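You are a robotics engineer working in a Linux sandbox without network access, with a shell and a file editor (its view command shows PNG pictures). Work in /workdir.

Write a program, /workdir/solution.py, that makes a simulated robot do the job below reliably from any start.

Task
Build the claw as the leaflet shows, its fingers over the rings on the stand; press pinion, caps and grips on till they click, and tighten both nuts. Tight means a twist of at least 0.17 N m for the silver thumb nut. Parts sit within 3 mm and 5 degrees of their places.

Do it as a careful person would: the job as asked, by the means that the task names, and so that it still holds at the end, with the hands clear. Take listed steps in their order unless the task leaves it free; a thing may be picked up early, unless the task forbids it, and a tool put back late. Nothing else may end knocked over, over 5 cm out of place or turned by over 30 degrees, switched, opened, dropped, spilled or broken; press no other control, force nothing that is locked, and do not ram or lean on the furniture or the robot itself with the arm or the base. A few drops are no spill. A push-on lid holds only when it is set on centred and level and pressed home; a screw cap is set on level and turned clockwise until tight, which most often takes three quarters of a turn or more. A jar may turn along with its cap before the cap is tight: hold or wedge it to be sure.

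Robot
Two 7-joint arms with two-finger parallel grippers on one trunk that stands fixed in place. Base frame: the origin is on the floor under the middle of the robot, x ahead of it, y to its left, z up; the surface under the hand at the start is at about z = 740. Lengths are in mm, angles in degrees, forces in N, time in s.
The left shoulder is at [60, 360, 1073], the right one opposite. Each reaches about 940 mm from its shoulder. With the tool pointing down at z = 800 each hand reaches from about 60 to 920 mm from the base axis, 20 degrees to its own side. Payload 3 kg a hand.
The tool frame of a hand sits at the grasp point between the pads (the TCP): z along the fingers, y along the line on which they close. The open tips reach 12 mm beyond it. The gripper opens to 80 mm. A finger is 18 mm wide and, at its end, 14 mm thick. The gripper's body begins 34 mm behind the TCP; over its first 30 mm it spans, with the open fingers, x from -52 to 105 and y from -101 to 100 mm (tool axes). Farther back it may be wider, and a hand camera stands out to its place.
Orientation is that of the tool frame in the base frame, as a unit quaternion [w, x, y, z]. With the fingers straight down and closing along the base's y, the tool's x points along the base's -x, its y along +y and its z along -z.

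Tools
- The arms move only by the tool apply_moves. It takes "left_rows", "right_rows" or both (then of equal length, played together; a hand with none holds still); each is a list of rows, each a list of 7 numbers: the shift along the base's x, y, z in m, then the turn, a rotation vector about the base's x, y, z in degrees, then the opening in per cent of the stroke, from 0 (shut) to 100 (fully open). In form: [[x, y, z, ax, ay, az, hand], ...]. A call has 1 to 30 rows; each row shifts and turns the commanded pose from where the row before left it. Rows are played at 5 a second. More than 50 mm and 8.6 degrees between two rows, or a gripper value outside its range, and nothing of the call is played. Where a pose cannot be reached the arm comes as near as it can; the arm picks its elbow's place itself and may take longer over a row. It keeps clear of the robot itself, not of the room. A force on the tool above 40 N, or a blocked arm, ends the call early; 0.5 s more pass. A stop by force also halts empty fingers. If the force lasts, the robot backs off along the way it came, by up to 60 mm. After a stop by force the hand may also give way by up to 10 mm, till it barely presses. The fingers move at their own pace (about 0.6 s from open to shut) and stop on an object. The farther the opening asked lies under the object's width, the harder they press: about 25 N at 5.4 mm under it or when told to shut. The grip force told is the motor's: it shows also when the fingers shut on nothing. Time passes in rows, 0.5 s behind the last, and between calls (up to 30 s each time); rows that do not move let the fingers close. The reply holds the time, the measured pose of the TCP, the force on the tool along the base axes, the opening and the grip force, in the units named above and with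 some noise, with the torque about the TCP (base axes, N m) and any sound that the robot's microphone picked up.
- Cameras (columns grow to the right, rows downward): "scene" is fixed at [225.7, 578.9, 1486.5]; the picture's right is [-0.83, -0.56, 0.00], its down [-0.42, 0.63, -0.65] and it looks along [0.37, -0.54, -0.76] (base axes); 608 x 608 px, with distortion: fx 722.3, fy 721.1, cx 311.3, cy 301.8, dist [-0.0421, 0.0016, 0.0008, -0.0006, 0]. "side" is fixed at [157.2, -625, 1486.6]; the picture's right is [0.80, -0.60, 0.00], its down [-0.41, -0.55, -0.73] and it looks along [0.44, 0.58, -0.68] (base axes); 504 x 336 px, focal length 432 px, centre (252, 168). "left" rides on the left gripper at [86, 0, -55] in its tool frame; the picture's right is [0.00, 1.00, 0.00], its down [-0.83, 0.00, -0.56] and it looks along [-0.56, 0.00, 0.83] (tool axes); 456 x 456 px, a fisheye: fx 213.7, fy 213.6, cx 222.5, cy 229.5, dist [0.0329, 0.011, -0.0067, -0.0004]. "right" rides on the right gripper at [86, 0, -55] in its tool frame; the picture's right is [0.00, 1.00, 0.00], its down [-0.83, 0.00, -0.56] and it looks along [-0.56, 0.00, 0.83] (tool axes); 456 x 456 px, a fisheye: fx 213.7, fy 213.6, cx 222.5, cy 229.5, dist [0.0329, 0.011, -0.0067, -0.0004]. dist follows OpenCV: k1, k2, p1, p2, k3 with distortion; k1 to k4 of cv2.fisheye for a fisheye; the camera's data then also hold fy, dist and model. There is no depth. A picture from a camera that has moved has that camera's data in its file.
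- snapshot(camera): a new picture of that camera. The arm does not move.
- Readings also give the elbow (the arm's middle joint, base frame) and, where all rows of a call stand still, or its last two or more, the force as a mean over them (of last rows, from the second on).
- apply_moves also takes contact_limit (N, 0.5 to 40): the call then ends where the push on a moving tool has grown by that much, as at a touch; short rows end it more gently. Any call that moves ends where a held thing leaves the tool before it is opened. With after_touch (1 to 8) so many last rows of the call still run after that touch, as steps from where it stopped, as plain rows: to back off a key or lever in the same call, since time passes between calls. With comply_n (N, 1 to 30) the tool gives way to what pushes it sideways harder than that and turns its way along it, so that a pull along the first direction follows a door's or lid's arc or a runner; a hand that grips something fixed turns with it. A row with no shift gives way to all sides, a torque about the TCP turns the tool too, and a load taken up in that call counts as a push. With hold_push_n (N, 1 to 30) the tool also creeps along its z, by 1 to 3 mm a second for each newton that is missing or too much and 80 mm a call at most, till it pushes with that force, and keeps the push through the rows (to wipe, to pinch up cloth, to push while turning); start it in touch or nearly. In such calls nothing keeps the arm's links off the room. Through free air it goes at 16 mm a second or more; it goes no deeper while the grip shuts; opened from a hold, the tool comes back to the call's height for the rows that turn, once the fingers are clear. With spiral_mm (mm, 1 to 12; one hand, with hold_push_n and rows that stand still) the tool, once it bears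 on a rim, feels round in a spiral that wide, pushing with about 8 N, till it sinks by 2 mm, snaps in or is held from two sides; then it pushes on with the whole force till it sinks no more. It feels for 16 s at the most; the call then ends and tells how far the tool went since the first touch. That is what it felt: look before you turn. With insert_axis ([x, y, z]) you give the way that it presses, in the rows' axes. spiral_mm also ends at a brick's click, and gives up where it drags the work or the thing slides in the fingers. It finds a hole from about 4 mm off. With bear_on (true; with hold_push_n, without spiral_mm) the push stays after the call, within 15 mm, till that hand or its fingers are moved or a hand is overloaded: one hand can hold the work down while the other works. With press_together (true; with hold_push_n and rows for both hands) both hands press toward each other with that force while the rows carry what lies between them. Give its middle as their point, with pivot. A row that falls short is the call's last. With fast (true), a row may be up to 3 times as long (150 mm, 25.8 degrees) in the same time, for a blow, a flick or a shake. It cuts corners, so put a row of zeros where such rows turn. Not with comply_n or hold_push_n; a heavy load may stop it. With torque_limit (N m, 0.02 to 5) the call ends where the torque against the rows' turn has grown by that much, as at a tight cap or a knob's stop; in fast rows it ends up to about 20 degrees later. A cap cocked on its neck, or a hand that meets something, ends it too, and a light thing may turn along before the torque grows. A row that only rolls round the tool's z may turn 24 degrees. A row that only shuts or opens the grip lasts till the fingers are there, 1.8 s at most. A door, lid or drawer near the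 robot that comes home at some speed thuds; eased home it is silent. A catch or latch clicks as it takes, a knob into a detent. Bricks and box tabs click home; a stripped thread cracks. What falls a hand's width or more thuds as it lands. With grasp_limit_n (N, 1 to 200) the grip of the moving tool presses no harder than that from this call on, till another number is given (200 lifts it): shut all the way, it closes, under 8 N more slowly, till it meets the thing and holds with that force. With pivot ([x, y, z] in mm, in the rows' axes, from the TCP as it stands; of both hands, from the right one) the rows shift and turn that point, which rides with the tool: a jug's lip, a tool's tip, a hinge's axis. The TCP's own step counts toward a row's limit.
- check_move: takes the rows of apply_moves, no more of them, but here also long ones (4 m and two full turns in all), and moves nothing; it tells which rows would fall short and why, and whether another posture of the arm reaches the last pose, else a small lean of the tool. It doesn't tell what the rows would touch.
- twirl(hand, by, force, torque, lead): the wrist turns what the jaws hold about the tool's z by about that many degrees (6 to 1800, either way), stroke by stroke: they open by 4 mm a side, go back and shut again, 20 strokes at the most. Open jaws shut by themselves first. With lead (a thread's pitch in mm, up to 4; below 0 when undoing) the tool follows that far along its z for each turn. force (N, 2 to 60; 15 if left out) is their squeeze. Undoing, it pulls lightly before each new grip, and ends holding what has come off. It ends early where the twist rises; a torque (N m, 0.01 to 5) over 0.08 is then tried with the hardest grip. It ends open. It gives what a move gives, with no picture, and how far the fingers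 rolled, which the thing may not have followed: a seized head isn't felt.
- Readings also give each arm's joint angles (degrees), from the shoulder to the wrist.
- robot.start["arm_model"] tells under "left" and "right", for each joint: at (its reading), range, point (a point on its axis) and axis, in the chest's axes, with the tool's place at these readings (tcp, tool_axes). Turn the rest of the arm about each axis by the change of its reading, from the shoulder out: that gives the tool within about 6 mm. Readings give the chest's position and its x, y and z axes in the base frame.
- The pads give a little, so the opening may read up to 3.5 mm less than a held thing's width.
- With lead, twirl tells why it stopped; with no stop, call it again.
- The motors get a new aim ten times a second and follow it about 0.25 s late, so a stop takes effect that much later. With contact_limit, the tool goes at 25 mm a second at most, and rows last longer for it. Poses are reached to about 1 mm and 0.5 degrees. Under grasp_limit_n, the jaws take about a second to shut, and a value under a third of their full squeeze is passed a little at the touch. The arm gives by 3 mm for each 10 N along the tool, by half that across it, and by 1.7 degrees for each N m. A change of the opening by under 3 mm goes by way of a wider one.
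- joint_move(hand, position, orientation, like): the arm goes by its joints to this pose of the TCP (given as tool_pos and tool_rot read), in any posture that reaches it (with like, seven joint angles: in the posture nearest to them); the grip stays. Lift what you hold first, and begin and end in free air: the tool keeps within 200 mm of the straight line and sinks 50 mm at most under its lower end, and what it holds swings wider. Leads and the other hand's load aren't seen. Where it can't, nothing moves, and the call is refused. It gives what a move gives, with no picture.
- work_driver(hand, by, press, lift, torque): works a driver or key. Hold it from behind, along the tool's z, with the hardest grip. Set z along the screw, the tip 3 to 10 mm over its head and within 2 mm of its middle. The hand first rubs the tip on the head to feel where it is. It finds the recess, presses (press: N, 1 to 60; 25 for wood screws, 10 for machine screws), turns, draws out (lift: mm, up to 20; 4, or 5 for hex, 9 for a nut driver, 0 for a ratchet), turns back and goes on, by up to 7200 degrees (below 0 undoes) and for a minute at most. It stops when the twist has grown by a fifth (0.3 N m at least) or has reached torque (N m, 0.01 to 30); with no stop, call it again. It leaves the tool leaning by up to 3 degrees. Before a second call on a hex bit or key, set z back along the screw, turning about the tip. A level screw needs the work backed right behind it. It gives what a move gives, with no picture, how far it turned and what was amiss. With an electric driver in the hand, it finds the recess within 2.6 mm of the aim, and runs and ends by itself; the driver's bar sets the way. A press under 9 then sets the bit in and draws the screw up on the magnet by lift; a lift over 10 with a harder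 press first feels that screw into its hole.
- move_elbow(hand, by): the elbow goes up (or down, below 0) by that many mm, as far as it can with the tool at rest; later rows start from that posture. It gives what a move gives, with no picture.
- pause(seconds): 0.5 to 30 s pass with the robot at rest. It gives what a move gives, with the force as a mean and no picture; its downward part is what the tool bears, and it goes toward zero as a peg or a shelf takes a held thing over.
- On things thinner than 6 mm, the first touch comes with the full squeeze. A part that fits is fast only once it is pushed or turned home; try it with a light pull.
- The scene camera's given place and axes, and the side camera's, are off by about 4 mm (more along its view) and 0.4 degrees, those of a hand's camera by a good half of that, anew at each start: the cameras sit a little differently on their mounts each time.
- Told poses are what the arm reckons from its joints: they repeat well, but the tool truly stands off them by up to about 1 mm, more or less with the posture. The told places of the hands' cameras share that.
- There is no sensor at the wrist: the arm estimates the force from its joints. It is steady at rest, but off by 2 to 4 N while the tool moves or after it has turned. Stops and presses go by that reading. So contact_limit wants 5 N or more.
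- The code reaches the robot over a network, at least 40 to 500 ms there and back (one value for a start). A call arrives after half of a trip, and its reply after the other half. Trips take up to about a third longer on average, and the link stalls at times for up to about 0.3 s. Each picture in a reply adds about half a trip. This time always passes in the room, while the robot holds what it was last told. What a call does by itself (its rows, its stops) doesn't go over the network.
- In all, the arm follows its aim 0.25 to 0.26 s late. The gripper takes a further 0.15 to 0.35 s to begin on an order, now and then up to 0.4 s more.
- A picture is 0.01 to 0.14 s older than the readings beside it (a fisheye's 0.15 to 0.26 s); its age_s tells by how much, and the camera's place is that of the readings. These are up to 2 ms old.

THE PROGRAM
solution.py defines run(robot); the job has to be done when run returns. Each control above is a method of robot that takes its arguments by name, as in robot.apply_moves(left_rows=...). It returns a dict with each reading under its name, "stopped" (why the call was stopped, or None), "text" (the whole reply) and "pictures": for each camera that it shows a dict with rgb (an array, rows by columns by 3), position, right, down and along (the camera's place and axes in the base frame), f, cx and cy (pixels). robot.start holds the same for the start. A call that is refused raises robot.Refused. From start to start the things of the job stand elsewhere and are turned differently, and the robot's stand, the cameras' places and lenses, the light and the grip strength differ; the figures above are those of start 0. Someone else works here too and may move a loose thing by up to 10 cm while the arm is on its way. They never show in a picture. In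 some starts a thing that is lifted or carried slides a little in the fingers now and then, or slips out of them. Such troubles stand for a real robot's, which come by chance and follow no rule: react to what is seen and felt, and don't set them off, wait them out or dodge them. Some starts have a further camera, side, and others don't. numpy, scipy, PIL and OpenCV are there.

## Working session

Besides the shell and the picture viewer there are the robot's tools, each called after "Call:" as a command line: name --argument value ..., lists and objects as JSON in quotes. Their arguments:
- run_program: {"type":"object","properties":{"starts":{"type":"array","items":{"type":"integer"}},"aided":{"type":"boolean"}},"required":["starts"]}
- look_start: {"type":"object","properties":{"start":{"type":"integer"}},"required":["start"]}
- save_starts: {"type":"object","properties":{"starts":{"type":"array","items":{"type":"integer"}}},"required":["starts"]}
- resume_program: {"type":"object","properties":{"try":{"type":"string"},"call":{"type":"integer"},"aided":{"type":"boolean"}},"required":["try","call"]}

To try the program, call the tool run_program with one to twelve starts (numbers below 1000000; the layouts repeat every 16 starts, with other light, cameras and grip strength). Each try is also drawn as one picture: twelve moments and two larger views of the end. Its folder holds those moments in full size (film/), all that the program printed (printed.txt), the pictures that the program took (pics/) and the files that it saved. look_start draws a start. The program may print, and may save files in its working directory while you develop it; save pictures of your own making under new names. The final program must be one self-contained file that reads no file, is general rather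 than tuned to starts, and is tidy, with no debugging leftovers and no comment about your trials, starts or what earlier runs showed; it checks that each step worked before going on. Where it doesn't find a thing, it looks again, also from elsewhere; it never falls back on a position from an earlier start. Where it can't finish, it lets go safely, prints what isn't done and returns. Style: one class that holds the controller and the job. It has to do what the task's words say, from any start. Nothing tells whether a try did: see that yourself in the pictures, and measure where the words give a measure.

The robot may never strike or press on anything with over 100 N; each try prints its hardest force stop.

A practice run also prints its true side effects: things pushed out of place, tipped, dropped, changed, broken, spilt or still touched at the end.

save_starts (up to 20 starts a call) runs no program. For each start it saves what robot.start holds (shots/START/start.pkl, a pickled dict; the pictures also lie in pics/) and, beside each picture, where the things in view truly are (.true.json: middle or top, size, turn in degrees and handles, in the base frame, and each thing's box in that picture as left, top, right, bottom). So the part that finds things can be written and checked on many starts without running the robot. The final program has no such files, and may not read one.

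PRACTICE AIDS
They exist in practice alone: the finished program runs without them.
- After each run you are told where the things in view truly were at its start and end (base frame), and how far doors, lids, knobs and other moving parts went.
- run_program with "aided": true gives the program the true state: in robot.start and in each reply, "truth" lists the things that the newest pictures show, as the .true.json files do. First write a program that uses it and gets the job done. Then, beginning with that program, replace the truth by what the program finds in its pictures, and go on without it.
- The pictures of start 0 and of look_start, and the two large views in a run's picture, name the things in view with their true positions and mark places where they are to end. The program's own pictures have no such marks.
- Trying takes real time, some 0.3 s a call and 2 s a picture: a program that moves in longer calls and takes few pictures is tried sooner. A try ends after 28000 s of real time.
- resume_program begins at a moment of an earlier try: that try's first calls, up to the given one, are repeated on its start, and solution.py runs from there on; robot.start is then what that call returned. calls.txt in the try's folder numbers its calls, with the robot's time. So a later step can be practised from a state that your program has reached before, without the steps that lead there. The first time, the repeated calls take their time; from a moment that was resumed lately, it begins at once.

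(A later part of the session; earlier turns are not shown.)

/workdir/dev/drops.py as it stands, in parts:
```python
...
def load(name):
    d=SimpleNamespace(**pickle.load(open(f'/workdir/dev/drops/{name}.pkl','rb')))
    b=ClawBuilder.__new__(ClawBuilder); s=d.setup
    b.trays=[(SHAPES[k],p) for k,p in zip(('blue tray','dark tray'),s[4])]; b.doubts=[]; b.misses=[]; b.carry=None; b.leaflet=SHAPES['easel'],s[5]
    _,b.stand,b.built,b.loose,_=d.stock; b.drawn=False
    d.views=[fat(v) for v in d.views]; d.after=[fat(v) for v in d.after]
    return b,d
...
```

Call:
run_program --starts '[144,145,146,147,148,149,150,151,152,153]'

```text
start 144: the program ran to its end; ended at 1065 s after 499 calls; force stops 0; side effects: none; picture: runs/031_start144/film.png
truly, at the start (base frame, mm): claw body middle [698.0, -59.0, 775.0], turned -91.0 degrees; blue servo middle [656.0, -244.0, 762.0], turned -143.0 degrees; geared arm middle [513.0, 133.0, 752.0], turned -103.0 degrees; straight link middle [845.0, 188.0, 752.0], turned -171.0 degrees; left claw finger middle [703.0, 211.0, 755.0], turned -169.0 degrees; short brass spacer middle [464.0, -282.0, 745.0], turned -92.0 degrees; geared arm middle [612.0, 162.0, 756.0], turned -90.0 degrees; straight link middle [477.0, 28.0, 752.0], turned -78.0 degrees; right claw finger middle [575.0, 326.0, 751.0], turned -99.0 degrees; short brass spacer middle [506.0, -322.0, 745.0], turned -94.0 degrees; claw cover middle [722.0, -334.0, 754.0], turned -90.0 degrees; red pinion middle [751.0, -189.0, 752.0], turned 159.0 degrees; push-on cap middle [651.0, -440.0, 746.0], turned 2.0 degrees; push-on cap middle [398.0, -269.0, 746.0], turned 110.0 degrees; rubber grip middle [753.0, 95.0, 753.0], turned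 88.0 degrees; silver thumb nut middle [636.0, -377.0, 750.0], turned -107.0 degrees
truly, at the end (base frame, mm): claw body middle [699.0, -57.0, 775.0], turned -92.0 degrees; blue servo middle [613.0, -87.0, 776.0], turned -92.0 degrees; geared arm middle [668.0, -85.0, 800.0], turned -128.0 degrees; straight link middle [711.0, -83.0, 800.0], turned -128.0 degrees; left claw finger middle [745.0, -25.0, 807.0], turned -92.0 degrees; geared arm middle [670.0, -27.0, 800.0], turned -56.0 degrees; straight link middle [713.0, -32.0, 800.0], turned -57.0 degrees; right claw finger middle [743.0, -91.0, 807.0], turned -90.0 degrees; claw cover middle [666.0, -56.0, 800.0], turned 88.0 degrees; red pinion middle [629.0, -87.0, 796.0], turned -92.0 degrees; push-on cap middle [693.0, -105.0, 810.0], turned 29.0 degrees; push-on cap middle [696.0, -10.0, 810.0], turned 139.0 degrees; rubber grip middle [792.0, -78.0, 814.0], turned 43.0 degrees; silver thumb nut middle [710.0, -57.0, 809.0], turned -114.0 degrees; push-on cap middle [731.0, -98.0, 810.0], turned -27.0 degrees; push-on cap middle [734.0, -18.0, 810.0], turned -79.0 degrees
The claw is built.

start 145: the program ran to its end; ended at 1108 s after 516 calls; force stops 0; side effects: none; picture: runs/031_start145/film.png
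truly, at the start (base frame, mm): claw body middle [688.0, -3.0, 775.0], turned -86.0 degrees; blue servo middle [729.0, -366.0, 758.0], turned 168.0 degrees; geared arm middle [494.0, 200.0, 752.0], turned -145.0 degrees; straight link middle [496.0, 359.0, 752.0], turned -4.0 degrees; left claw finger middle [750.0, 298.0, 755.0], turned -73.0 degrees; short brass spacer middle [634.0, -348.0, 745.0], turned -138.0 degrees; geared arm middle [644.0, 213.0, 756.0], turned 60.0 degrees; straight link middle [506.0, 105.0, 752.0], turned 55.0 degrees; right claw finger middle [764.0, 185.0, 755.0], turned 138.0 degrees; short brass spacer middle [567.0, -164.0, 749.0], turned 80.0 degrees; claw cover middle [722.0, -284.0, 754.0], turned -90.0 degrees; red pinion middle [509.0, -85.0, 748.0], turned -35.0 degrees; push-on cap middle [527.0, -33.0, 746.0], turned -59.0 degrees; push-on cap middle [486.0, -227.0, 746.0], turned -31.0 degrees; rubber grip middle [629.0, -260.0, 753.0], turned -102.0 degrees; silver thumb nut middle [769.0, -223.0, 750.0], turned 47.0 degrees
truly, at the end (base frame, mm): claw body middle [687.0, -1.0, 775.0], turned -87.0 degrees; blue servo middle [604.0, -38.0, 776.0], turned -87.0 degrees; geared arm middle [659.0, -32.0, 800.0], turned -122.0 degrees; straight link middle [702.0, -26.0, 800.0], turned -122.0 degrees; left claw finger middle [730.0, 35.0, 807.0], turned -87.0 degrees; geared arm middle [655.0, 26.0, 800.0], turned -52.0 degrees; straight link middle [699.0, 25.0, 800.0], turned -52.0 degrees; right claw finger middle [734.0, -31.0, 807.0], turned -86.0 degrees; claw cover middle [654.0, -3.0, 800.0], turned 93.0 degrees; red pinion middle [620.0, -37.0, 796.0], turned 94.0 degrees; push-on cap middle [719.0, 40.0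, 810.0], turned -25.0 degrees; push-on cap middle [680.0, 45.0, 810.0], turned 4.0 degrees; rubber grip middle [782.0, -15.0, 814.0], turned -156.0 degrees; silver thumb nut middle [608.0, -5.0, 809.0], turned 157.0 degrees; push-on cap middle [723.0, -39.0, 810.0], turned 94.0 degrees; push-on cap middle [686.0, -48.0, 810.0], turned 40.0 degrees
Setback: the arm is not where it was seen.
The claw is built.

start 146: the program ran to its end; ended at 1019 s after 499 calls; force stops 0; side effects: none; picture: runs/031_start146/film.png
truly, at the start (base frame, mm): claw body middle [673.0, 40.0, 775.0], turned -90.0 degrees; blue servo middle [891.0, -218.0, 758.0], turned -101.0 degrees; geared arm middle [612.0, 328.0, 756.0], turned -90.0 degrees; straight link middle [496.0, 203.0, 752.0], turned -103.0 degrees; left claw finger middle [736.0, 304.0, 755.0], turned -49.0 degrees; short brass spacer middle [602.0, -315.0, 745.0], turned 88.0 degrees; geared arm middle [496.0, 109.0, 752.0], turned 140.0 degrees; straight link middle [730.0, 445.0, 752.0], turned -129.0 degrees; right claw finger middle [725.0, 193.0, 755.0], turned 87.0 degrees; short brass spacer middle [749.0, -312.0, 745.0], turned 24.0 degrees; claw cover middle [722.0, -234.0, 754.0], turned -90.0 degrees; red pinion middle [600.0, -108.0, 752.0], turned 4.0 degrees; push-on cap middle [709.0, -84.0, 750.0], turned -114.0 degrees; push-on cap middle [486.0, -144.0, 746.0], turned -180.0 degrees; rubber grip middle [544.0, -321.0, 749.0], turned -13.0 degrees; silver thumb nut middle [629.0, -266.0, 750.0], turned 42.0 degrees
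truly, at the end (base frame, mm): claw body middle [674.0, 43.0, 775.0], turned -91.0 degrees; blue servo middle [589.0, 12.0, 776.0], turned -91.0 degrees; geared arm middle [644.0, 15.0, 800.0], turned -124.0 degrees; straight link middle [688.0, 68.0, 800.0], turned -56.0 degrees; left claw finger middle [721.0, 75.0, 807.0], turned -91.0 degrees; geared arm middle [645.0, 72.0, 800.0], turned -57.0 degrees; straight link middle [688.0, 17.0, 800.0], turned -125.0 degrees; right claw finger middle [720.0, 9.0, 807.0], turned -91.0 degrees; claw cover middle [641.0, 43.0, 800.0], turned 89.0 degrees; red pinion middle [604.0, 12.0, 796.0], turned 125.0 degrees; push-on cap middle [709.0, 81.0, 810.0], turned -115.0 degrees; push-on cap middle [670.0, -3.0, 810.0], turned 179.0 degrees; rubber grip middle [770.0, 22.0, 814.0], turned -45.0 degrees; silver thumb nut middle [685.0, 43.0, 809.0], turned -8.0 degrees; push-on cap middle [671.0, 89.0, 810.0], turned -117.0 degrees; push-on cap middle [708.0, 3.0, 810.0], turned 90.0 degrees
Setback: the nut lies otherwise than it seemed.
The claw is built.

start 147: the program ran to its end; ended at 1027 s after 492 calls; force stops 0; side effects: none; picture: runs/031_start147/film.png
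truly, at the start (base frame, mm): claw body middle [677.0, -47.0, 775.0], turned -86.0 degrees; blue servo middle [588.0, -296.0, 762.0], turned 163.0 degrees; geared arm middle [595.0, 183.0, 756.0], turned -79.0 degrees; straight link middle [446.0, 283.0, 752.0], turned -37.0 degrees; left claw finger middle [731.0, 202.0, 755.0], turned -90.0 degrees; short brass spacer middle [463.0, -349.0, 745.0], turned -177.0 degrees; geared arm middle [441.0, 127.0, 752.0], turned 164.0 degrees; straight link middle [629.0, 301.0, 752.0], turned -82.0 degrees; right claw finger middle [728.0, 114.0, 755.0], turned -70.0 degrees; short brass spacer middle [794.0, -261.0, 749.0], turned -128.0 degrees; claw cover middle [722.0, -334.0, 754.0], turned -90.0 degrees; red pinion middle [535.0, -183.0, 748.0], turned -156.0 degrees; push-on cap middle [808.0, -156.0, 746.0], turned -7.0 degrees; push-on cap middle [516.0, -293.0, 746.0], turned -13.0 degrees; rubber grip middle [503.0, -360.0, 749.0], turned -135.0 degrees; silver thumb nut middle [535.0, -251.0, 746.0], turned -148.0 degrees
truly, at the end (base frame, mm): claw body middle [678.0, -46.0, 775.0], turned -87.0 degrees; blue servo middle [595.0, -83.0, 776.0], turned -87.0 degrees; geared arm middle [646.0, -19.0, 800.0], turned -51.0 degrees; straight link middle [692.0, -71.0, 800.0], turned -123.0 degrees; left claw finger middle [721.0, -10.0, 807.0], turned -87.0 degrees; geared arm middle [649.0, -77.0, 800.0], turned -123.0 degrees; straight link middle [690.0, -20.0, 800.0], turned -51.0 degrees; right claw finger middle [724.0, -77.0, 807.0], turned -86.0 degrees; claw cover middle [644.0, -48.0, 800.0], turned 93.0 degrees; red pinion middle [610.0, -82.0, 796.0], turned -15.0 degrees; push-on cap middle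 [713.0, -84.0, 810.0], turned 71.0 degrees; push-on cap middle [676.0, -94.0, 810.0], turned 3.0 degrees; rubber grip middle [772.0, -60.0, 814.0], turned 169.0 degrees; silver thumb nut middle [599.0, -51.0, 809.0], turned -18.0 degrees; push-on cap middle [709.0, -4.0, 810.0], turned -42.0 degrees; push-on cap middle [671.0, 0.0, 810.0], turned 127.0 degrees
The claw is built.

start 148: the program ran to its end; ended at 1093 s after 519 calls; force stops 0; side effects: none; picture: runs/031_start148/film.png
truly, at the start (base frame, mm): claw body middle [673.0, -67.0, 775.0], turned -89.0 degrees; blue servo middle [585.0, -472.0, 758.0], turned -55.0 degrees; geared arm middle [609.0, 362.0, 752.0], turned 70.0 degrees; straight link middle [509.0, 194.0, 752.0], turned 114.0 degrees; left claw finger middle [731.0, 201.0, 755.0], turned -90.0 degrees; short brass spacer middle [790.0, -256.0, 749.0], turned 149.0 degrees; geared arm middle [426.0, 210.0, 752.0], turned 155.0 degrees; straight link middle [753.0, 258.0, 756.0], turned 97.0 degrees; right claw finger middle [650.0, 119.0, 755.0], turned 81.0 degrees; short brass spacer middle [750.0, -398.0, 745.0], turned 179.0 degrees; claw cover middle [722.0, -334.0, 754.0], turned -90.0 degrees; red pinion middle [680.0, -417.0, 748.0], turned -168.0 degrees; push-on cap middle [508.0, -290.0, 746.0], turned -96.0 degrees; push-on cap middle [892.0, -292.0, 746.0], turned 62.0 degrees; rubber grip middle [516.0, -47.0, 749.0], turned 32.0 degrees; silver thumb nut middle [628.0, -204.0, 750.0], turned 7.0 degrees
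truly, at the end (base frame, mm): claw body middle [675.0, -66.0, 775.0], turned -90.0 degrees; blue servo middle [590.0, -98.0, 776.0], turned -89.0 degrees; geared arm middle [645.0, -95.0, 800.0], turned -126.0 degrees; straight link middle [688.0, -40.0, 800.0], turned -54.0 degrees; left claw finger middle [719.0, -32.0, 807.0], turned -89.0 degrees; geared arm middle [644.0, -37.0, 800.0], turned -54.0 degrees; straight link middle [688.0, -92.0, 800.0], turned -126.0 degrees; right claw finger middle [719.0, -100.0, 807.0], turned -89.0 degrees; claw cover middle [641.0, -66.0, 800.0], turned 90.0 degrees; red pinion middle [605.0, -98.0, 796.0], turned -18.0 degrees; push-on cap middle [670.0, -19.0, 810.0], turned -65.0 degrees; push-on cap middle [670.0, -114.0, 810.0], turned -179.0 degrees; rubber grip middle [769.0, -85.0, 814.0], turned -103.0 degrees; silver thumb nut middle [596.0, -66.0, 809.0], turned 91.0 degrees; push-on cap middle [708.0, -106.0, 810.0], turned -68.0 degrees; push-on cap middle [708.0, -26.0, 810.0], turned -55.0 degrees
Setback: stopped in row 1 (right hand): the held thing left the tool; the commanded pose is now the measured one.
The claw is built.

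start 149: the program ran to its end; ended at 3018 s after 1521 calls; force stops 0; side effects: none; picture: runs/031_start149/film.png
truly, at the start (base frame, mm): claw body middle [673.0, 40.0, 775.0], turned -90.0 degrees; blue servo middle [475.0, -52.0, 758.0], turned 32.0 degrees; geared arm middle [640.0, 286.0, 756.0], turned -172.0 degrees; straight link middle [496.0, 112.0, 752.0], turned 13.0 degrees; left claw finger middle [809.0, 370.0, 751.0], turned -143.0 degrees; short brass spacer middle [615.0, -209.0, 749.0], turned 106.0 degrees; geared arm middle [659.0, 427.0, 752.0], turned 34.0 degrees; straight link middle [493.0, 419.0, 752.0], turned -26.0 degrees; right claw finger middle [737.0, 172.0, 755.0], turned 74.0 degrees; short brass spacer middle [520.0, -199.0, 745.0], turned 98.0 degrees; claw cover middle [722.0, -234.0, 754.0], turned -90.0 degrees; red pinion middle [863.0, -240.0, 748.0], turned -65.0 degrees; push-on cap middle [482.0, -311.0, 746.0], turned 146.0 degrees; push-on cap middle [748.0, -170.0, 750.0], turned -170.0 degrees; rubber grip middle [671.0, -316.0, 749.0], turned -58.0 degrees; silver thumb nut middle [584.0, -299.0, 748.0], turned -166.0 degrees
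truly, at the end (base frame, mm): claw body middle [672.0, 39.0, 775.0], turned -90.0 degrees; blue servo middle [587.0, 7.0, 776.0], turned -90.0 degrees; geared arm middle [643.0, 68.0, 800.0], turned -55.0 degrees; straight link middle [686.0, 14.0, 800.0], turned -125.0 degrees; left claw finger middle [809.0, 370.0, 751.0], turned -143.0 degrees; geared arm middle [643.0, 11.0, 800.0], turned -124.0 degrees; straight link middle [686.0, 65.0, 800.0], turned -55.0 degrees; right claw finger middle [737.0, 172.0, 755.0], turned 74.0 degrees; claw cover middle [639.0, 39.0, 800.0], turned 90.0 degrees; red pinion middle [603.0, 7.0, 796.0], turned -53.0 degrees; push-on cap middle [482.0, -311.0, 746.0], turned 146.0 degrees; push-on cap middle [748.0, -170.0, 750.0], turned -170.0 degrees; rubber grip middle [671.0, -316.0, 749.0], turned -58.0 degrees; silver thumb nut middle [593.0, 39.0, 809.0], turned -10.0 degrees; push-on cap middle [738.0, -119.0, 750.0], turned -61.0 degrees; push-on cap middle [457.0, -197.0, 746.0], turned -179.0 degrees
Setback: the link does not go onto its place.
Setback: the link does not go onto its place.
Setback: the link does not go onto its place.
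Setback: the link does not go onto its place.
Setback: the link does not go onto its place.
Setback: the link does not go onto its place.
Setback: the link does not go onto its place.
Setback: the link does not go onto its place.
Setback: the link does not go onto its place.
Setback: the jaws find no good hold on the link.
Setback: the jaws find no good hold on the link.
Setback: the jaws find no good hold on the link.
Setback: the link is not where it was seen.
Setback: the nut is not where it was seen.
Setback: the nut lies otherwise than it seemed.
Setback: the nut lies otherwise than it seemed.
Setback: the nut is not where it was seen.
Setback: the nut is not where it was seen.
Setback: the nut is not where it was seen.
Setback: the nut is not where it was seen.
Setback: the nut is not where it was seen.
Setback: the jaws find no good hold on the nut.
Setback: no nut is to be seen.
Setback: the nut lies otherwise than it seemed.
Setback: the nut lies otherwise than it seemed.
Setback: the jaws did not shut on the nut.
Setback: the nut lies otherwise than it seemed.
Setback: the nut lies otherwise than it seemed.
Setback: the nut lies otherwise than it seemed.
Setback: the nut lies otherwise than it seemed.
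Setback: the nut lies otherwise than it seemed.
Setback: the nut lies otherwise than it seemed.
Setback: the nut lies otherwise than it seemed.
Stopped. Not done: nut, left finger, right finger, cap, cap, cap, cap, grip, grip, fingers over the rings.

start 150: the program ran to its end; ended at 1039 s after 527 calls; force stops 0; side effects: none; picture: runs/031_start150/film.png
truly, at the start (base frame, mm): claw body middle [700.0, 36.0, 775.0], turned -88.0 degrees; blue servo middle [775.0, -142.0, 762.0], turned 13.0 degrees; geared arm middle [611.0, 431.0, 752.0], turned -123.0 degrees; straight link middle [722.0, 307.0, 756.0], turned -68.0 degrees; left claw finger middle [815.0, 359.0, 751.0], turned -159.0 degrees; short brass spacer middle [789.0, 137.0, 745.0], turned -45.0 degrees; geared arm middle [612.0, 262.0, 756.0], turned -90.0 degrees; straight link middle [520.0, 225.0, 752.0], turned 134.0 degrees; right claw finger middle [731.0, 223.0, 755.0], turned -90.0 degrees; short brass spacer middle [571.0, -316.0, 745.0], turned -64.0 degrees; claw cover middle [722.0, -234.0, 754.0], turned -90.0 degrees; red pinion middle [509.0, 66.0, 748.0], turned 73.0 degrees; push-on cap middle [461.0, -315.0, 746.0], turned 33.0 degrees; push-on cap middle [498.0, 18.0, 746.0], turned 108.0 degrees; rubber grip middle [589.0, -173.0, 753.0], turned -4.0 degrees; silver thumb nut middle [584.0, -88.0, 750.0], turned 73.0 degrees
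truly, at the end (base frame, mm): claw body middle [659.0, 35.0, 775.0], turned -88.0 degrees; blue servo middle [575.0, 1.0, 776.0], turned -88.0 degrees; geared arm middle [630.0, 6.0, 800.0], turned -123.0 degrees; straight link middle [674.0, 10.0, 800.0], turned -123.0 degrees; left claw finger middle [705.0, 69.0, 807.0], turned -89.0 degrees; geared arm middle [629.0, 63.0, 800.0], turned -55.0 degrees; straight link middle [672.0, 61.0, 800.0], turned -55.0 degrees; right claw finger middle [706.0, 3.0, 807.0], turned -89.0 degrees; claw cover middle [626.0, 34.0, 800.0], turned 92.0 degrees; red pinion middle [591.0, 1.0, 796.0], turned -19.0 degrees; push-on cap middle [657.0, -11.0, 810.0], turned 64.0 degrees; push-on cap middle [693.0, 75.0, 810.0], turned 155.0 degrees; rubber grip middle [755.0, 18.0, 814.0], turned -63.0 degrees; silver thumb nut middle [580.0, 33.0, 809.0], turned 133.0 degrees; push-on cap middle [655.0, 81.0, 810.0], turned -62.0 degrees; push-on cap middle [695.0, -4.0, 810.0], turned -7.0 degrees
The claw is built.

start 151: the program ran to its end; ended at 1160 s after 510 calls; force stops 0; side effects: none; picture: runs/031_start151/film.png
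truly, at the start (base frame, mm): claw body middle [667.0, 22.0, 775.0], turned -90.0 degrees; blue servo middle [743.0, -175.0, 762.0], turned 77.0 degrees; geared arm middle [632.0, 466.0, 752.0], turned 23.0 degrees; straight link middle [451.0, -5.0, 752.0], turned 135.0 degrees; left claw finger middle [725.0, 311.0, 755.0], turned -88.0 degrees; short brass spacer middle [536.0, -106.0, 745.0], turned -4.0 degrees; geared arm middle [611.0, 264.0, 756.0], turned 110.0 degrees; straight link middle [443.0, 279.0, 752.0], turned -15.0 degrees; right claw finger middle [728.0, 232.0, 755.0], turned -88.0 degrees; short brass spacer middle [514.0, 142.0, 745.0], turned 89.0 degrees; claw cover middle [722.0, -234.0, 754.0], turned -90.0 degrees; red pinion middle [585.0, -145.0, 752.0], turned 33.0 degrees; push-on cap middle [735.0, 132.0, 746.0], turned 19.0 degrees; push-on cap middle [782.0, -307.0, 746.0], turned -108.0 degrees; rubber grip middle [520.0, -244.0, 749.0], turned 151.0 degrees; silver thumb nut middle [787.0, -123.0, 750.0], turned 68.0 degrees
truly, at the end (base frame, mm): claw body middle [667.0, 25.0, 775.0], turned -91.0 degrees; blue servo middle [582.0, -7.0, 776.0], turned -91.0 degrees; geared arm middle [637.0, -4.0, 800.0], turned -126.0 degrees; straight link middle [681.0, 49.0, 800.0], turned -56.0 degrees; left claw finger middle [713.0, 57.0, 807.0], turned -91.0 degrees; geared arm middle [638.0, 54.0, 800.0], turned -56.0 degrees; straight link middle [680.0, -1.0, 800.0], turned -126.0 degrees; right claw finger middle [712.0, -9.0, 807.0], turned -91.0 degrees; claw cover middle [634.0, 25.0, 800.0], turned 89.0 degrees; red pinion middle [597.0, -7.0, 796.0], turned 162.0 degrees; push-on cap middle [702.0, 63.0, 810.0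], turned 34.0 degrees; push-on cap middle [662.0, -22.0, 810.0], turned -124.0 degrees; rubber grip middle [762.0, 3.0, 814.0], turned 90.0 degrees; silver thumb nut middle [588.0, 26.0, 809.0], turned 158.0 degrees; push-on cap middle [664.0, 72.0, 810.0], turned -89.0 degrees; push-on cap middle [700.0, -16.0, 810.0], turned -95.0 degrees
The claw is built.

start 152: the program ran to its end; ended at 1218 s after 513 calls; force stops 0; side effects: none; picture: runs/031_start152/film.png
truly, at the start (base frame, mm): claw body middle [734.0, 56.0, 775.0], turned -92.0 degrees; blue servo middle [676.0, -94.0, 762.0], turned -170.0 degrees; geared arm middle [542.0, 395.0, 752.0], turned -162.0 degrees; straight link middle [506.0, -48.0, 752.0], turned -149.0 degrees; left claw finger middle [715.0, 336.0, 755.0], turned 94.0 degrees; short brass spacer middle [626.0, -208.0, 749.0], turned 94.0 degrees; geared arm middle [544.0, 278.0, 752.0], turned -23.0 degrees; straight link middle [682.0, 189.0, 756.0], turned -45.0 degrees; right claw finger middle [782.0, 209.0, 755.0], turned -90.0 degrees; short brass spacer middle [568.0, 83.0, 745.0], turned 80.0 degrees; claw cover middle [772.0, -234.0, 754.0], turned -90.0 degrees; red pinion middle [719.0, -106.0, 752.0], turned 162.0 degrees; push-on cap middle [791.0, -177.0, 750.0], turned 137.0 degrees; push-on cap middle [782.0, -64.0, 746.0], turned -64.0 degrees; rubber grip middle [804.0, -281.0, 753.0], turned 26.0 degrees; silver thumb nut middle [531.0, -188.0, 746.0], turned 63.0 degrees
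truly, at the end (base frame, mm): claw body middle [734.0, 57.0, 775.0], turned -94.0 degrees; blue servo middle [648.0, 30.0, 776.0], turned -93.0 degrees; geared arm middle [703.0, 31.0, 800.0], turned -128.0 degrees; straight link middle [746.0, 31.0, 800.0], turned -128.0 degrees; left claw finger middle [782.0, 88.0, 807.0], turned -94.0 degrees; geared arm middle [707.0, 88.0, 800.0], turned -58.0 degrees; straight link middle [750.0, 82.0, 800.0], turned -59.0 degrees; right claw finger middle [778.0, 21.0, 807.0], turned -94.0 degrees; claw cover middle [701.0, 60.0, 800.0], turned 86.0 degrees; red pinion middle [663.0, 29.0, 796.0], turned -58.0 degrees; push-on cap middle [734.0, 105.0, 810.0], turned -121.0 degrees; push-on cap middle [771.0, 95.0, 810.0], turned -37.0 degrees; rubber grip middle [830.0, 71.0, 814.0], turned 113.0 degrees; silver thumb nut middle [656.0, 62.0, 809.0], turned 130.0 degrees; push-on cap middle [728.0, 11.0, 810.0], turned -26.0 degrees; push-on cap middle [766.0, 16.0, 810.0], turned 103.0 degrees
Setback: the pinion is not where it was seen.
The claw is built.

start 153: the program ran to its end; ended at 1152 s after 555 calls; force stops 0; side effects: none; picture: runs/031_start153/film.png
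truly, at the start (base frame, mm): claw body middle [723.0, -10.0, 775.0], turned -90.0 degrees; blue servo middle [658.0, -146.0, 762.0], turned 133.0 degrees; geared arm middle [531.0, 120.0, 752.0], turned 11.0 degrees; straight link middle [584.0, 356.0, 752.0], turned -38.0 degrees; left claw finger middle [810.0, 178.0, 755.0], turned 67.0 degrees; short brass spacer middle [741.0, -367.0, 745.0], turned 172.0 degrees; geared arm middle [662.0, 174.0, 756.0], turned 98.0 degrees; straight link middle [507.0, 18.0, 752.0], turned 114.0 degrees; right claw finger middle [831.0, 359.0, 751.0], turned -116.0 degrees; claw cover middle [772.0, -284.0, 754.0], turned -90.0 degrees; red pinion middle [653.0, -367.0, 748.0], turned 131.0 degrees; push-on cap middle [550.0, -90.0, 746.0], turned -77.0 degrees; push-on cap middle [584.0, -380.0, 746.0], turned -11.0 degrees; rubber grip middle [475.0, -206.0, 749.0], turned -64.0 degrees; silver thumb nut middle [503.0, -103.0, 746.0], turned 129.0 degrees; push-on cap middle [726.0, -175.0, 750.0], turned -74.0 degrees
truly, at the end (base frame, mm): claw body middle [684.0, -8.0, 775.0], turned -91.0 degrees; blue servo middle [598.0, -40.0, 776.0], turned -91.0 degrees; geared arm middle [654.0, -37.0, 800.0], turned -125.0 degrees; straight link middle [697.0, -34.0, 800.0], turned -124.0 degrees; left claw finger middle [730.0, 24.0, 807.0], turned -92.0 degrees; geared arm middle [654.0, 21.0, 800.0], turned -56.0 degrees; straight link middle [698.0, 17.0, 800.0], turned -56.0 degrees; right claw finger middle [729.0, -42.0, 807.0], turned -91.0 degrees; claw cover middle [650.0, -8.0, 800.0], turned 89.0 degrees; red pinion middle [614.0, -40.0, 796.0], turned -91.0 degrees; push-on cap middle [718.0, -48.0, 810.0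], turned -48.0 degrees; push-on cap middle [680.0, 39.0, 810.0], turned 33.0 degrees; rubber grip middle [779.0, -29.0, 814.0], turned -141.0 degrees; silver thumb nut middle [605.0, -7.0, 809.0], turned -173.0 degrees; push-on cap middle [718.0, 31.0, 810.0], turned -59.0 degrees; push-on cap middle [680.0, -55.0, 810.0], turned -13.0 degrees
The claw is built.
```

View /workdir/runs/031_start149/film.png

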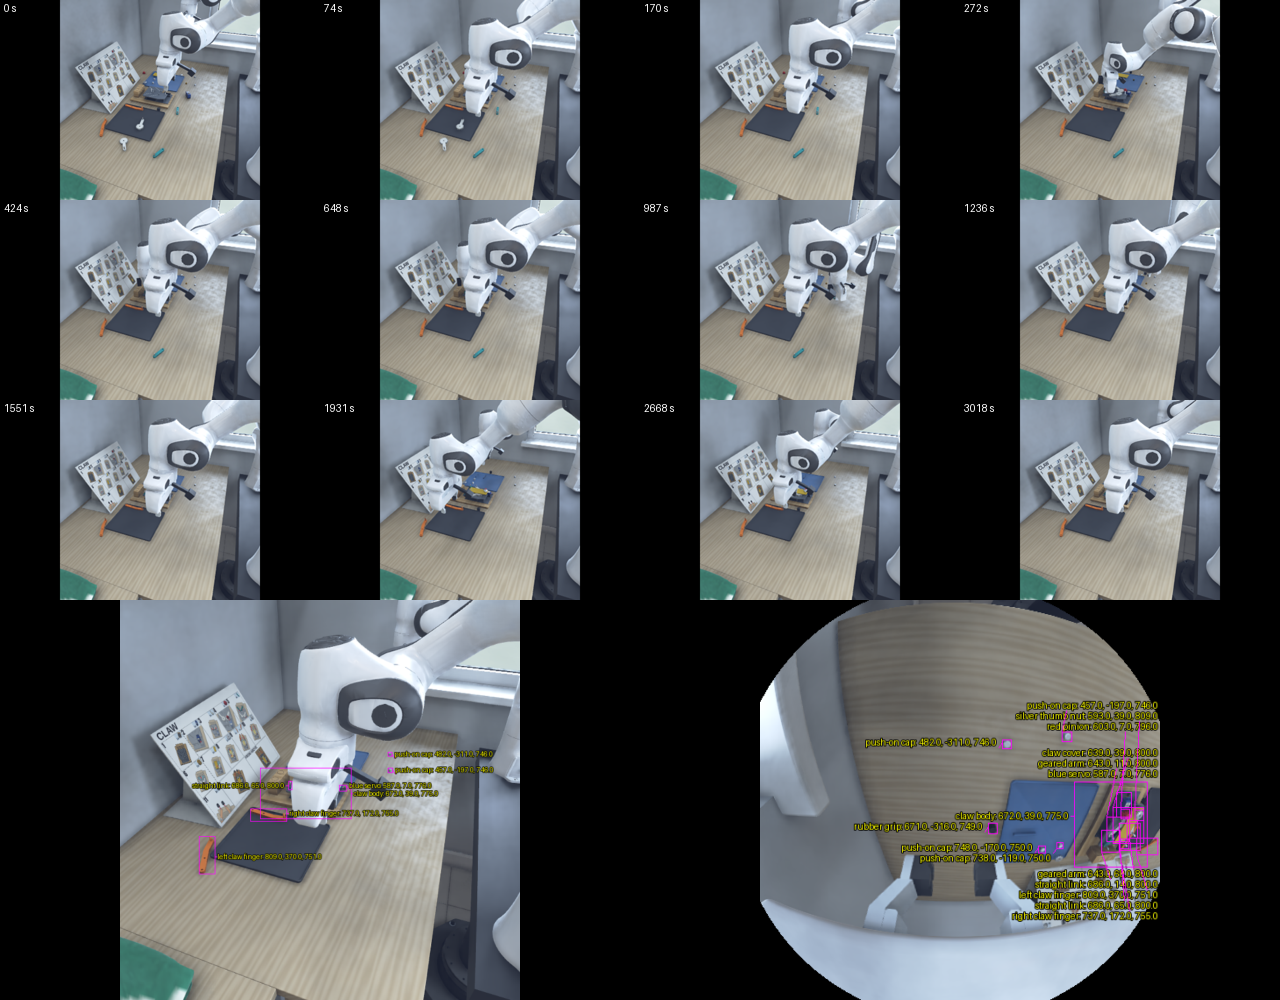

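```bash
cd /workdir; ls runs/031_start149 runs/031_start149/pics | head -30; ls runs/031_start149/pics | wc -l; sed -n 1,5p runs/031_start149/calls.txt | cut -c1-300; cat dev/pv.py dev/cl.py dev/t24.py
```

```text
runs/031_start149:
calls.txt
film
film.png
pics
printed.txt
solution.py

runs/031_start149/pics:
000_left.json
000_left.png
000_right.json
000_right.png
000_scene.json
000_scene.png
000_side.json
000_side.png
005_left.json
005_left.png
006_right.json
006_right.png
008_left.json
008_left.png
009_right.json
009_right.png
011_left.json
011_left.png
012_right.json
012_right.png
015_left.json
1164
1 2.0 s apply_moves
2 4.4 s apply_moves
3 7.0 s apply_moves
4 7.0 s snapshot
5 7.2 s snapshot
# pv.py RUN ST n... : tiles of the program's pictures
import sys,glob,cv2,numpy as np
from cam import out
run,st=sys.argv[1:3]; ims=[]
for n in sys.argv[3:]:
    f=glob.glob(f'/workdir/runs/{int(run):03d}_start{st}/pics/{int(n):03d}_*.png')[0]
    im=cv2.imread(f)[...,::-1].copy(); cv2.putText(im,f.split('/')[-1],(2,14),0,0.5,(255,0,255)); ims.append(im)
while len(ims)%3: ims.append(ims[0]*0)
out(np.vstack([np.hstack(ims[i:i+3]) for i in range(0,len(ims),3)]))
from lib import *
# cl.py RUN ST A B : calls
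run,st,a,b=map(int,sys.argv[1:5]); C=calls(run,st)
for c in C:
    if a<=c['n']<=b and c['name'] not in('keep','snapshot','start'):
        r=c['reply']; hs=[h for h in HANDS if h+'_rows' in c['args'] or c['args'].get('hand')==h]
        for h in hs:
            rows=np.array(c['args'].get(h+'_rows',[[0]*7])); o={k:v for k,v in c['args'].items() if 'rows' not in k and k!='hand'}
            print(c['n'],h[0],len(rows),(rows[:,:6].sum(0)*[1e3,1e3,1e3,1,1,1]).round(1),*o.values(),'->',coordinates(h,toolof(r,h)).round(1),'F',np.round(r[h+'_wrist_force']),'w',r[h+'_gripper_width'],*([np.round(r[h+'_joint angles'])] if len(sys.argv)>5 else []),r.get('heard') or '',(r['stopped'] or '')[:20])
from lib import *
C=calls(int(sys.argv[1]),int(sys.argv[2])); V=views_of(C)
L=[(c['n'],c['thing']) for c in C if c.get('tag')=='loose' and c['thing'][0]==sys.argv[3]]
ims=[]
for n,(k,p,s) in L[-16:]:
    v=V(n); ims.append(show(v,[(SHAPES[k],p)],pad=30,text=f'{n} {s:.2f} {p[:3,3].round()}',size=250))
tiles(ims)
```

```bash
cd /workdir && ls runs/031_start149/pics/*.png | xargs -n1 basename | sed 's/.png//; s/_left/L/; s/_right/R/' | sort -n | tr '\n' ' ' | cut -c1-4000; cat runs/031_start149/pics/005_left.json; grep -v -E "s (apply_moves|snapshot)$" runs/031_start149/calls.txt | head -20; cat dev/cam.py | grep -n -A6 "def out"; sed -n 1,80p dev/lib.py
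```

```text
000L 000R 000_scene 000_side 005L 006R 008L 009R 011L 012R 015L 016R 018L 019R 021L 022R 026L 029L 031L 037R 040R 042R 046R 049R 055R 064R 068L 070L 076L 085L 087L 090L 096L 104L 110R 113R 118R 129L 131L 137L 143L 148L 154L 159L 165L 170L 186L 190R 192R 197R 203R 208R 213R 219R 224R 230R 246L 250R 252R 257R 262R 268R 273R 278R 284R 289R 305L 309R 311R 316R 321R 326R 332R 337R 342R 348R 364L 367R 369R 374R 379R 385R 390R 395R 400R 406R 422L 425R 427R 432R 437R 442R 448R 453R 458R 463R 479L 482R 484R 489R 495R 500R 505R 510R 515R 521R 536L 539R 541R 547R 552R 557R 562R 567R 572R 578R 593L 596R 598R 604R 609R 614R 619R 624R 629R 634R 650L 652L 654L 659L 667L 670L 671R 673L 674R 676L 677R 679L 680R 682L 683R 685L 686R 689R 691R 693R 695R 699L 701L 706L 713L 716R 718R 723R 730R 733R 735R 740R 747R 749R 751R 757R 764R 766R 769R 771R 773R 776L 777R 779L 780R 782L 783R 785L 786R 788L 789R 791L 792R 797L 800L 802L 806L 807R 809L 810R 812L 813R 815L 816R 818L 819R 821L 822R 824L 825R 827L 828R 830L 831R 834L 838R 842R 844R 857R 859R 861R 863R 866L 867R 869L 870R 872L 873R 875L 876R 878L 879R 881L 882R 886R 888R 894R 903R 950R 953L 954R 956L 957R 959L 960R 962L 963R 965L 966R 968L 969R 972L 974L 976L 980L 981R 983L 984R 986L 987R 989L 990R 992L 993R 995L 996R 998L 999R 1001L 1002R 1004L 1005R 1008R 1010R 1012R 1014R 1017L 1018R 1020L 1021R 1023L 1024R 1026L 1027R 1029L 1030R 1032L 1033R 1036L 1038L 1042L 1046L 1047R 1049L 1050R 1052L 1053R 1055L 1056R 1058L 1059R 1061L 1062R 1064L 1065R 1067L 1068R 1070L 1071R 1074R 1076R 1078R 1080R 1083L 1084R 1087L 1088R 1090L 1091R 1093L 1094R 1096L 1097R 1099L 1100R 1103L 1105L 1107L 1111L 1112R 1114L 1115R 1117L 1118R 1120L 1121R 1123L 1124R 1126L 1127R 1129L 1130R 1132L 1133R 1135L 1136R 1141L 1142R 1144L 1145R 1147L 1148R 1150L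 1151R 1153L 1154R 1156L 1157R 1160L 1162L 1165L 1169L 1170R 1172L 1173R 1175L 1176R 1178L 1179R 1181L 1182R 1184L 1185R 1187L 1188R 1190L 1191R 1193L 1194R 1198R 1201R 1203R 1205R 1208L 1209R 1211L 1212R 1214L 1215R 1217L 1218R 1220L 1221R 1223L 1224R 1227L 1229L 1231L 1236L 1237R 1239L 1240R 1242L 1243R 1245L 1246R 1248L 1249R 1251L 1252R 1254L 1255R 1257L 1258R 1260L 1261R 1265L 1266R 1268L 1269R 1271L 1272R 1274L 1275R 1277L 1278R 1280L 1281R 1284L 1286L 1289L 1294L 1295R 1297L 1298R 1300L 1301R 1303L 1304R 1306L 1307R 1309L 1310R 1312L 1313R 1315L 1316R 1318L 1319R 1322R 1324R 1326R 1328R 1331L 1332R 1334L 1335R 1337L 1338R 1340L 1341R 1343L 1344R 1346L 1347R 1350L 1352L 1354L 1359L 1360R 1362L 1363R 1365L 1366R 1368L 1369R 1371L 1372R 1374L 1375R 1377L 1378R 1380L 1381R 1383L 1384R 1388L 1389R 1391L 1392R 1394L 1395R 1397L 1398R 1400L 1401R 1403L 1404R 1407L 1409L 1412L 1416L 1417R 1419L 1420R 1422L 1423R 1425L 1426R 1429L 1430R 1432L 1433R 1435L 1436R 1438L 1439R 1441L 1442R 1446L 1447R 1449L 1450R 1452L 1453R 1455L 1456R 1458L 1459R 1461L 1462R 1465L 1467L 1469L 1473L 1474R 1476L 1477R 1479L 1480R 1482L 1483R 1485L 1486R 1488L 1489R 1491L 1492R 1494L 1495R 1497L 1498R 1504L 1505R 1507L 1508R 1510L 1511R 1513L 1514R 1516L 1517R 1519L 1520R 1523L 1525L 1528L 1532L 1533R 1535L 1536R 1538L 1539R 1541L 1542R 1544L 1545R 1547L 1548R 1550L 1551R 1553L 1554R 1556L 1557R 1560L 1562L 1564L 1566L 1574R 1579L 1582R 1586L 1588L 1590L 1592L 
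{"position": [419.8, 360.7, 989.6], "right": [0.0007, 1.0, 0.0004], "down": [0.8275, -0.0008, 0.5615], "along": [0.5615, -0.0001, -0.8275], "f": 213.7, "cx": 222.5, "cy": 229.5, "fy": 213.6, "dist": [0.0329, 0.011, -0.0067, -0.0004], "model": "fisheye", "age_s": 0.182}28 38.4 s move_elbow
36 74.3 s move_elbow
86 163.1 s move_elbow
88 170.9 s move_elbow
155 293.9 s move_elbow
210 390.0 s move_elbow
265 486.9 s move_elbow
320 583.1 s move_elbow
375 679.1 s move_elbow
430 775.0 s move_elbow
485 871.5 s move_elbow
540 967.8 s move_elbow
595 1065.2 s move_elbow
736 1349.3 s move_elbow
738 1351.8 s move_elbow
741 1356.0 s move_elbow
778 1442.2 s move_elbow
782 1452.8 s move_elbow
791 1471.5 s move_elbow
825 1534.4 s move_elbow
60:def out(im,name='a'): cv2.imwrite(f'/workdir/v/{name}.png',np.ascontiguousarray(im[...,::-1]))
61-def getlog(n,st='*'):
62-    import glob
63-    return pickle.load(open(glob.glob(f'/workdir/runs/{n:03d}_start{st}/log.pkl')[0],'rb'))
64-def ruled(im,w,h,res,step=10,cx=0,cy=0):
65-    im=im.copy(); H,W=im.shape[:2]; ov=im.copy()
66-    for y in range(-300,301,step):
import glob,pickle,json,sys,time,os
sys.path.insert(0,'/workdir/dev')
open('/workdir/dev/_all.py','w').write(''.join(open(_f).read() for _f in sorted(glob.glob('/workdir/src/*.py'))))
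exec(compile(open('/workdir/dev/_all.py').read(),'/workdir/dev/_all.py','exec'))
from cam import grid,out,getlog
np.set_printoptions(suppress=True,linewidth=220,precision=2)
NOM=MOUNT
def note(*a): print(*[round(float(x), 2) if isinstance(x, (float, np.floating)) else x for x in a])
def keep(*a): pass
def toolof(rd,h):
    T=np.eye(4); T[:3,:3]=Rotation.from_quat(rd[h+'_tool_rot'],scalar_first=True).as_matrix(); T[:3,3]=rd[h+'_tool_pos']; return T
def mkview(l,mount=NOM):
    h=l['cam']; rd=l['read']; T=toolof(rd,h)
    rgb=l['pic']['rgb'].astype(np.float32)
    return SimpleNamespace(rgb=rgb,lens=l['pic'],tool=T,camera=T@mount,width=rd[h+'_gripper_width'],hand=h,grain=grain(rgb,0.02),tag=l['tag'])
def calls(n,st='*'):
    f=open(glob.glob(f'/workdir/runs/{n:03d}_start{st}/calls.pkl')[0],'rb'); R=[]
    while True:
        try: R.append(pickle.load(f))
        except Exception: return R
def shots(C):
    rd={}; R={}
    for c in C:
        if c['name']=='keep': continue
        if c['name']=='snapshot':
            h=c['args']['camera']; R[c['n']]=dict(cam=h,read=dict(rd),pic=c['reply']['pictures'][h],tag=c['n'],truth=c['reply'].get('truth'))
        else: rd.update(c['reply'])
    return R
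def show(view,items,size=300,pad=8,text='',others=(),gain=1.0,draw=True):
    """items: list of (shape,place); crop round the first"""
    S=[outline(view,s,p,others) for s,p in items]
    at=pixels(view,apply(items[0][1],items[0][0].points)); at=np.clip(at,0,456); lo,hi=at.min(0),at.max(0); c=(lo+hi)/2; w=max(hi-lo)+2*pad; k=size/w
    M=np.array([[-k,0,size/2+k*c[0]],[0,-k,size/2+k*c[1]]]); im=np.clip(cv2.warpAffine(view.rgb,M,(size,size),flags=cv2.INTER_CUBIC)*gain,0,255).astype(np.uint8)
    if draw:
      for s in S:
        for p in s.at@M[:,:2].T+M[:,2]: cv2.circle(im,tuple(np.round(p*16).astype(int)),12,(0,255,0),-1,cv2.LINE_AA,4)
    cv2.putText(im,text,(2,12),0,0.42,(255,0,255)); return im
TK={'blue servo':'servo','geared arm':'arm','straight link':'link','left claw finger':'left finger','right claw finger':'right finger','short brass spacer':'spacer','claw cover':'cover','red pinion':'pinion','push-on cap':'cap','rubber grip':'grip','silver thumb nut':'nut','claw body':'stand'}
TC={'servo':(-5.5,0),'arm':(18.3,0),'link':(25,0),'left finger':(49.5,-13.45),'right finger':(49.5,13.45),'stand':(45,0)}
def truepose(t):
    k=TK[t['name']]; c=TC.get(k,(0,0)); return k,pose(*t['centre'][:2],t['foot_top_z'][0]+(48 if k=='stand' else 0),t['yaw']+90)@pose(-c[0],-c[1])
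def truth(st): return [truepose(t) for t in json.load(open(f'/workdir/shots/{st%16}/pics/000_scene.true.json'))['things']]
def views_of(C):
    S=shots(C); M,O,W=[c['thing'] for c in C if c.get('tag')=='setup'][0][:3]
    def get(n):
        l=S[n]; v=mkview(l,M[l['cam']]); v.tool=pose(*O[v.hand])@v.tool; v.camera=v.tool@M[v.hand]; v.wood=W[v.hand]; v.truth=l['truth']; return v
    return get
def starts_of(n): return sorted(int(d.split('start')[1]) for d in glob.glob(f'/workdir/runs/{n:03d}_start*'))
def tiles(ims,k=4):
    ims=list(ims)
    while len(ims)%k: ims.append(ims[0]*0)
    out(np.vstack([np.hstack(ims[i:i+k]) for i in range(0,len(ims),k)]))
def frame(place,r=40): return (solid([prism(box(-r,r,-r,r),0,1,0.01,0,0)],step=400),place)
```

```bash
cd /workdir/dev && python pv.py 31 149 131 137 143 192 197 659
```

```text
(no output)
```

View /workdir/v/a.png

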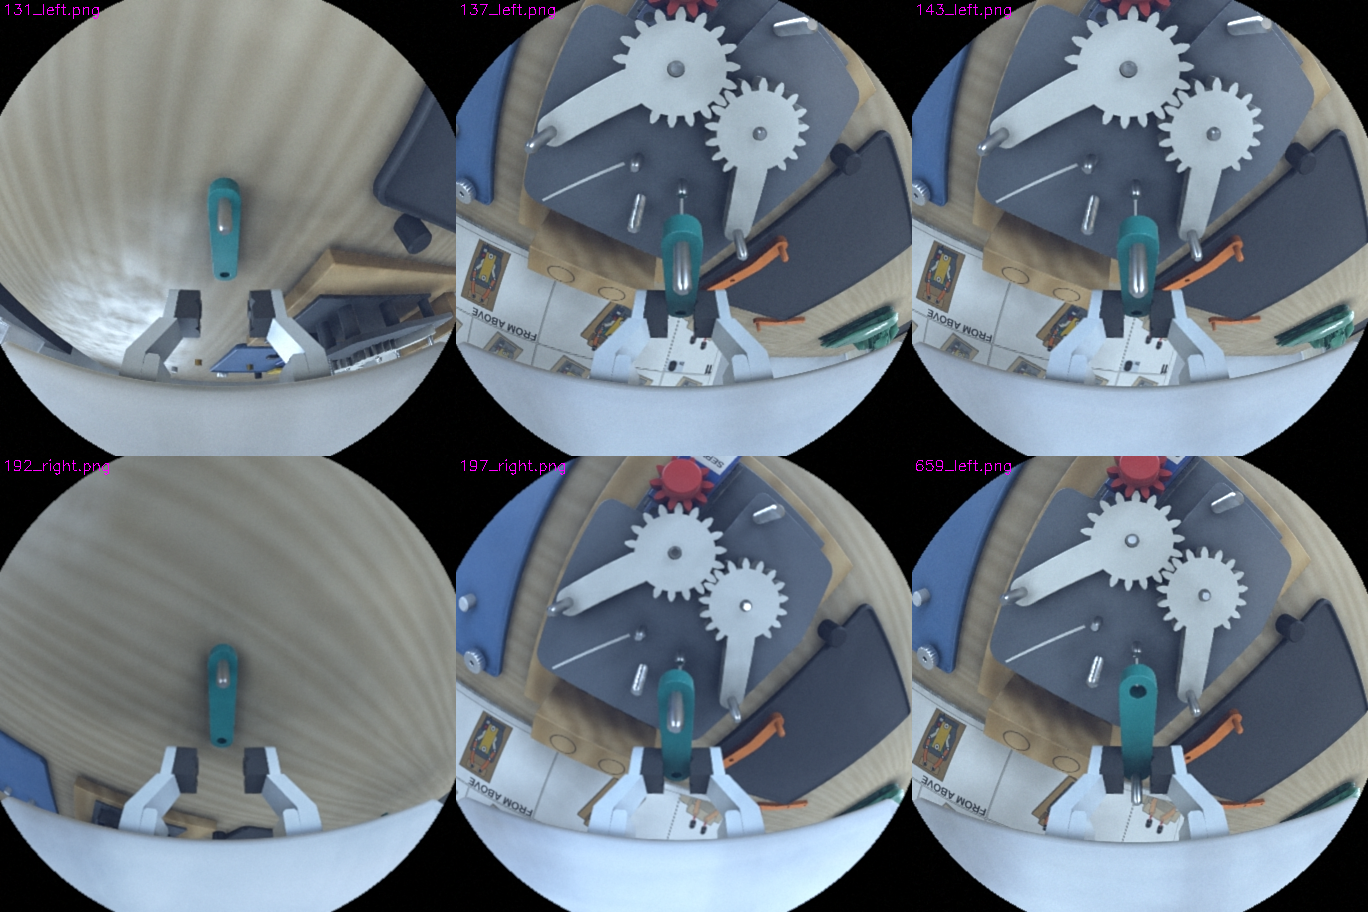

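```bash
cd /workdir/dev && python - <<'E'
import json
for t in json.load(open('/workdir/shots/5/pics/000_scene.true.json'))['things']:
    if 'nut' in t['name'] or 'cap' in t['name'] or 'grip' in t['name']: print(t['name'],t['centre'])
E
python pv.py 31 149 857 859 886 888 972 1008
```

```text
push-on cap [482.0, -311.0, 746.0]
push-on cap [748.0, -170.0, 750.0]
rubber grip [671.0, -316.0, 749.0]
silver thumb nut [584.0, -299.0, 748.0]
```

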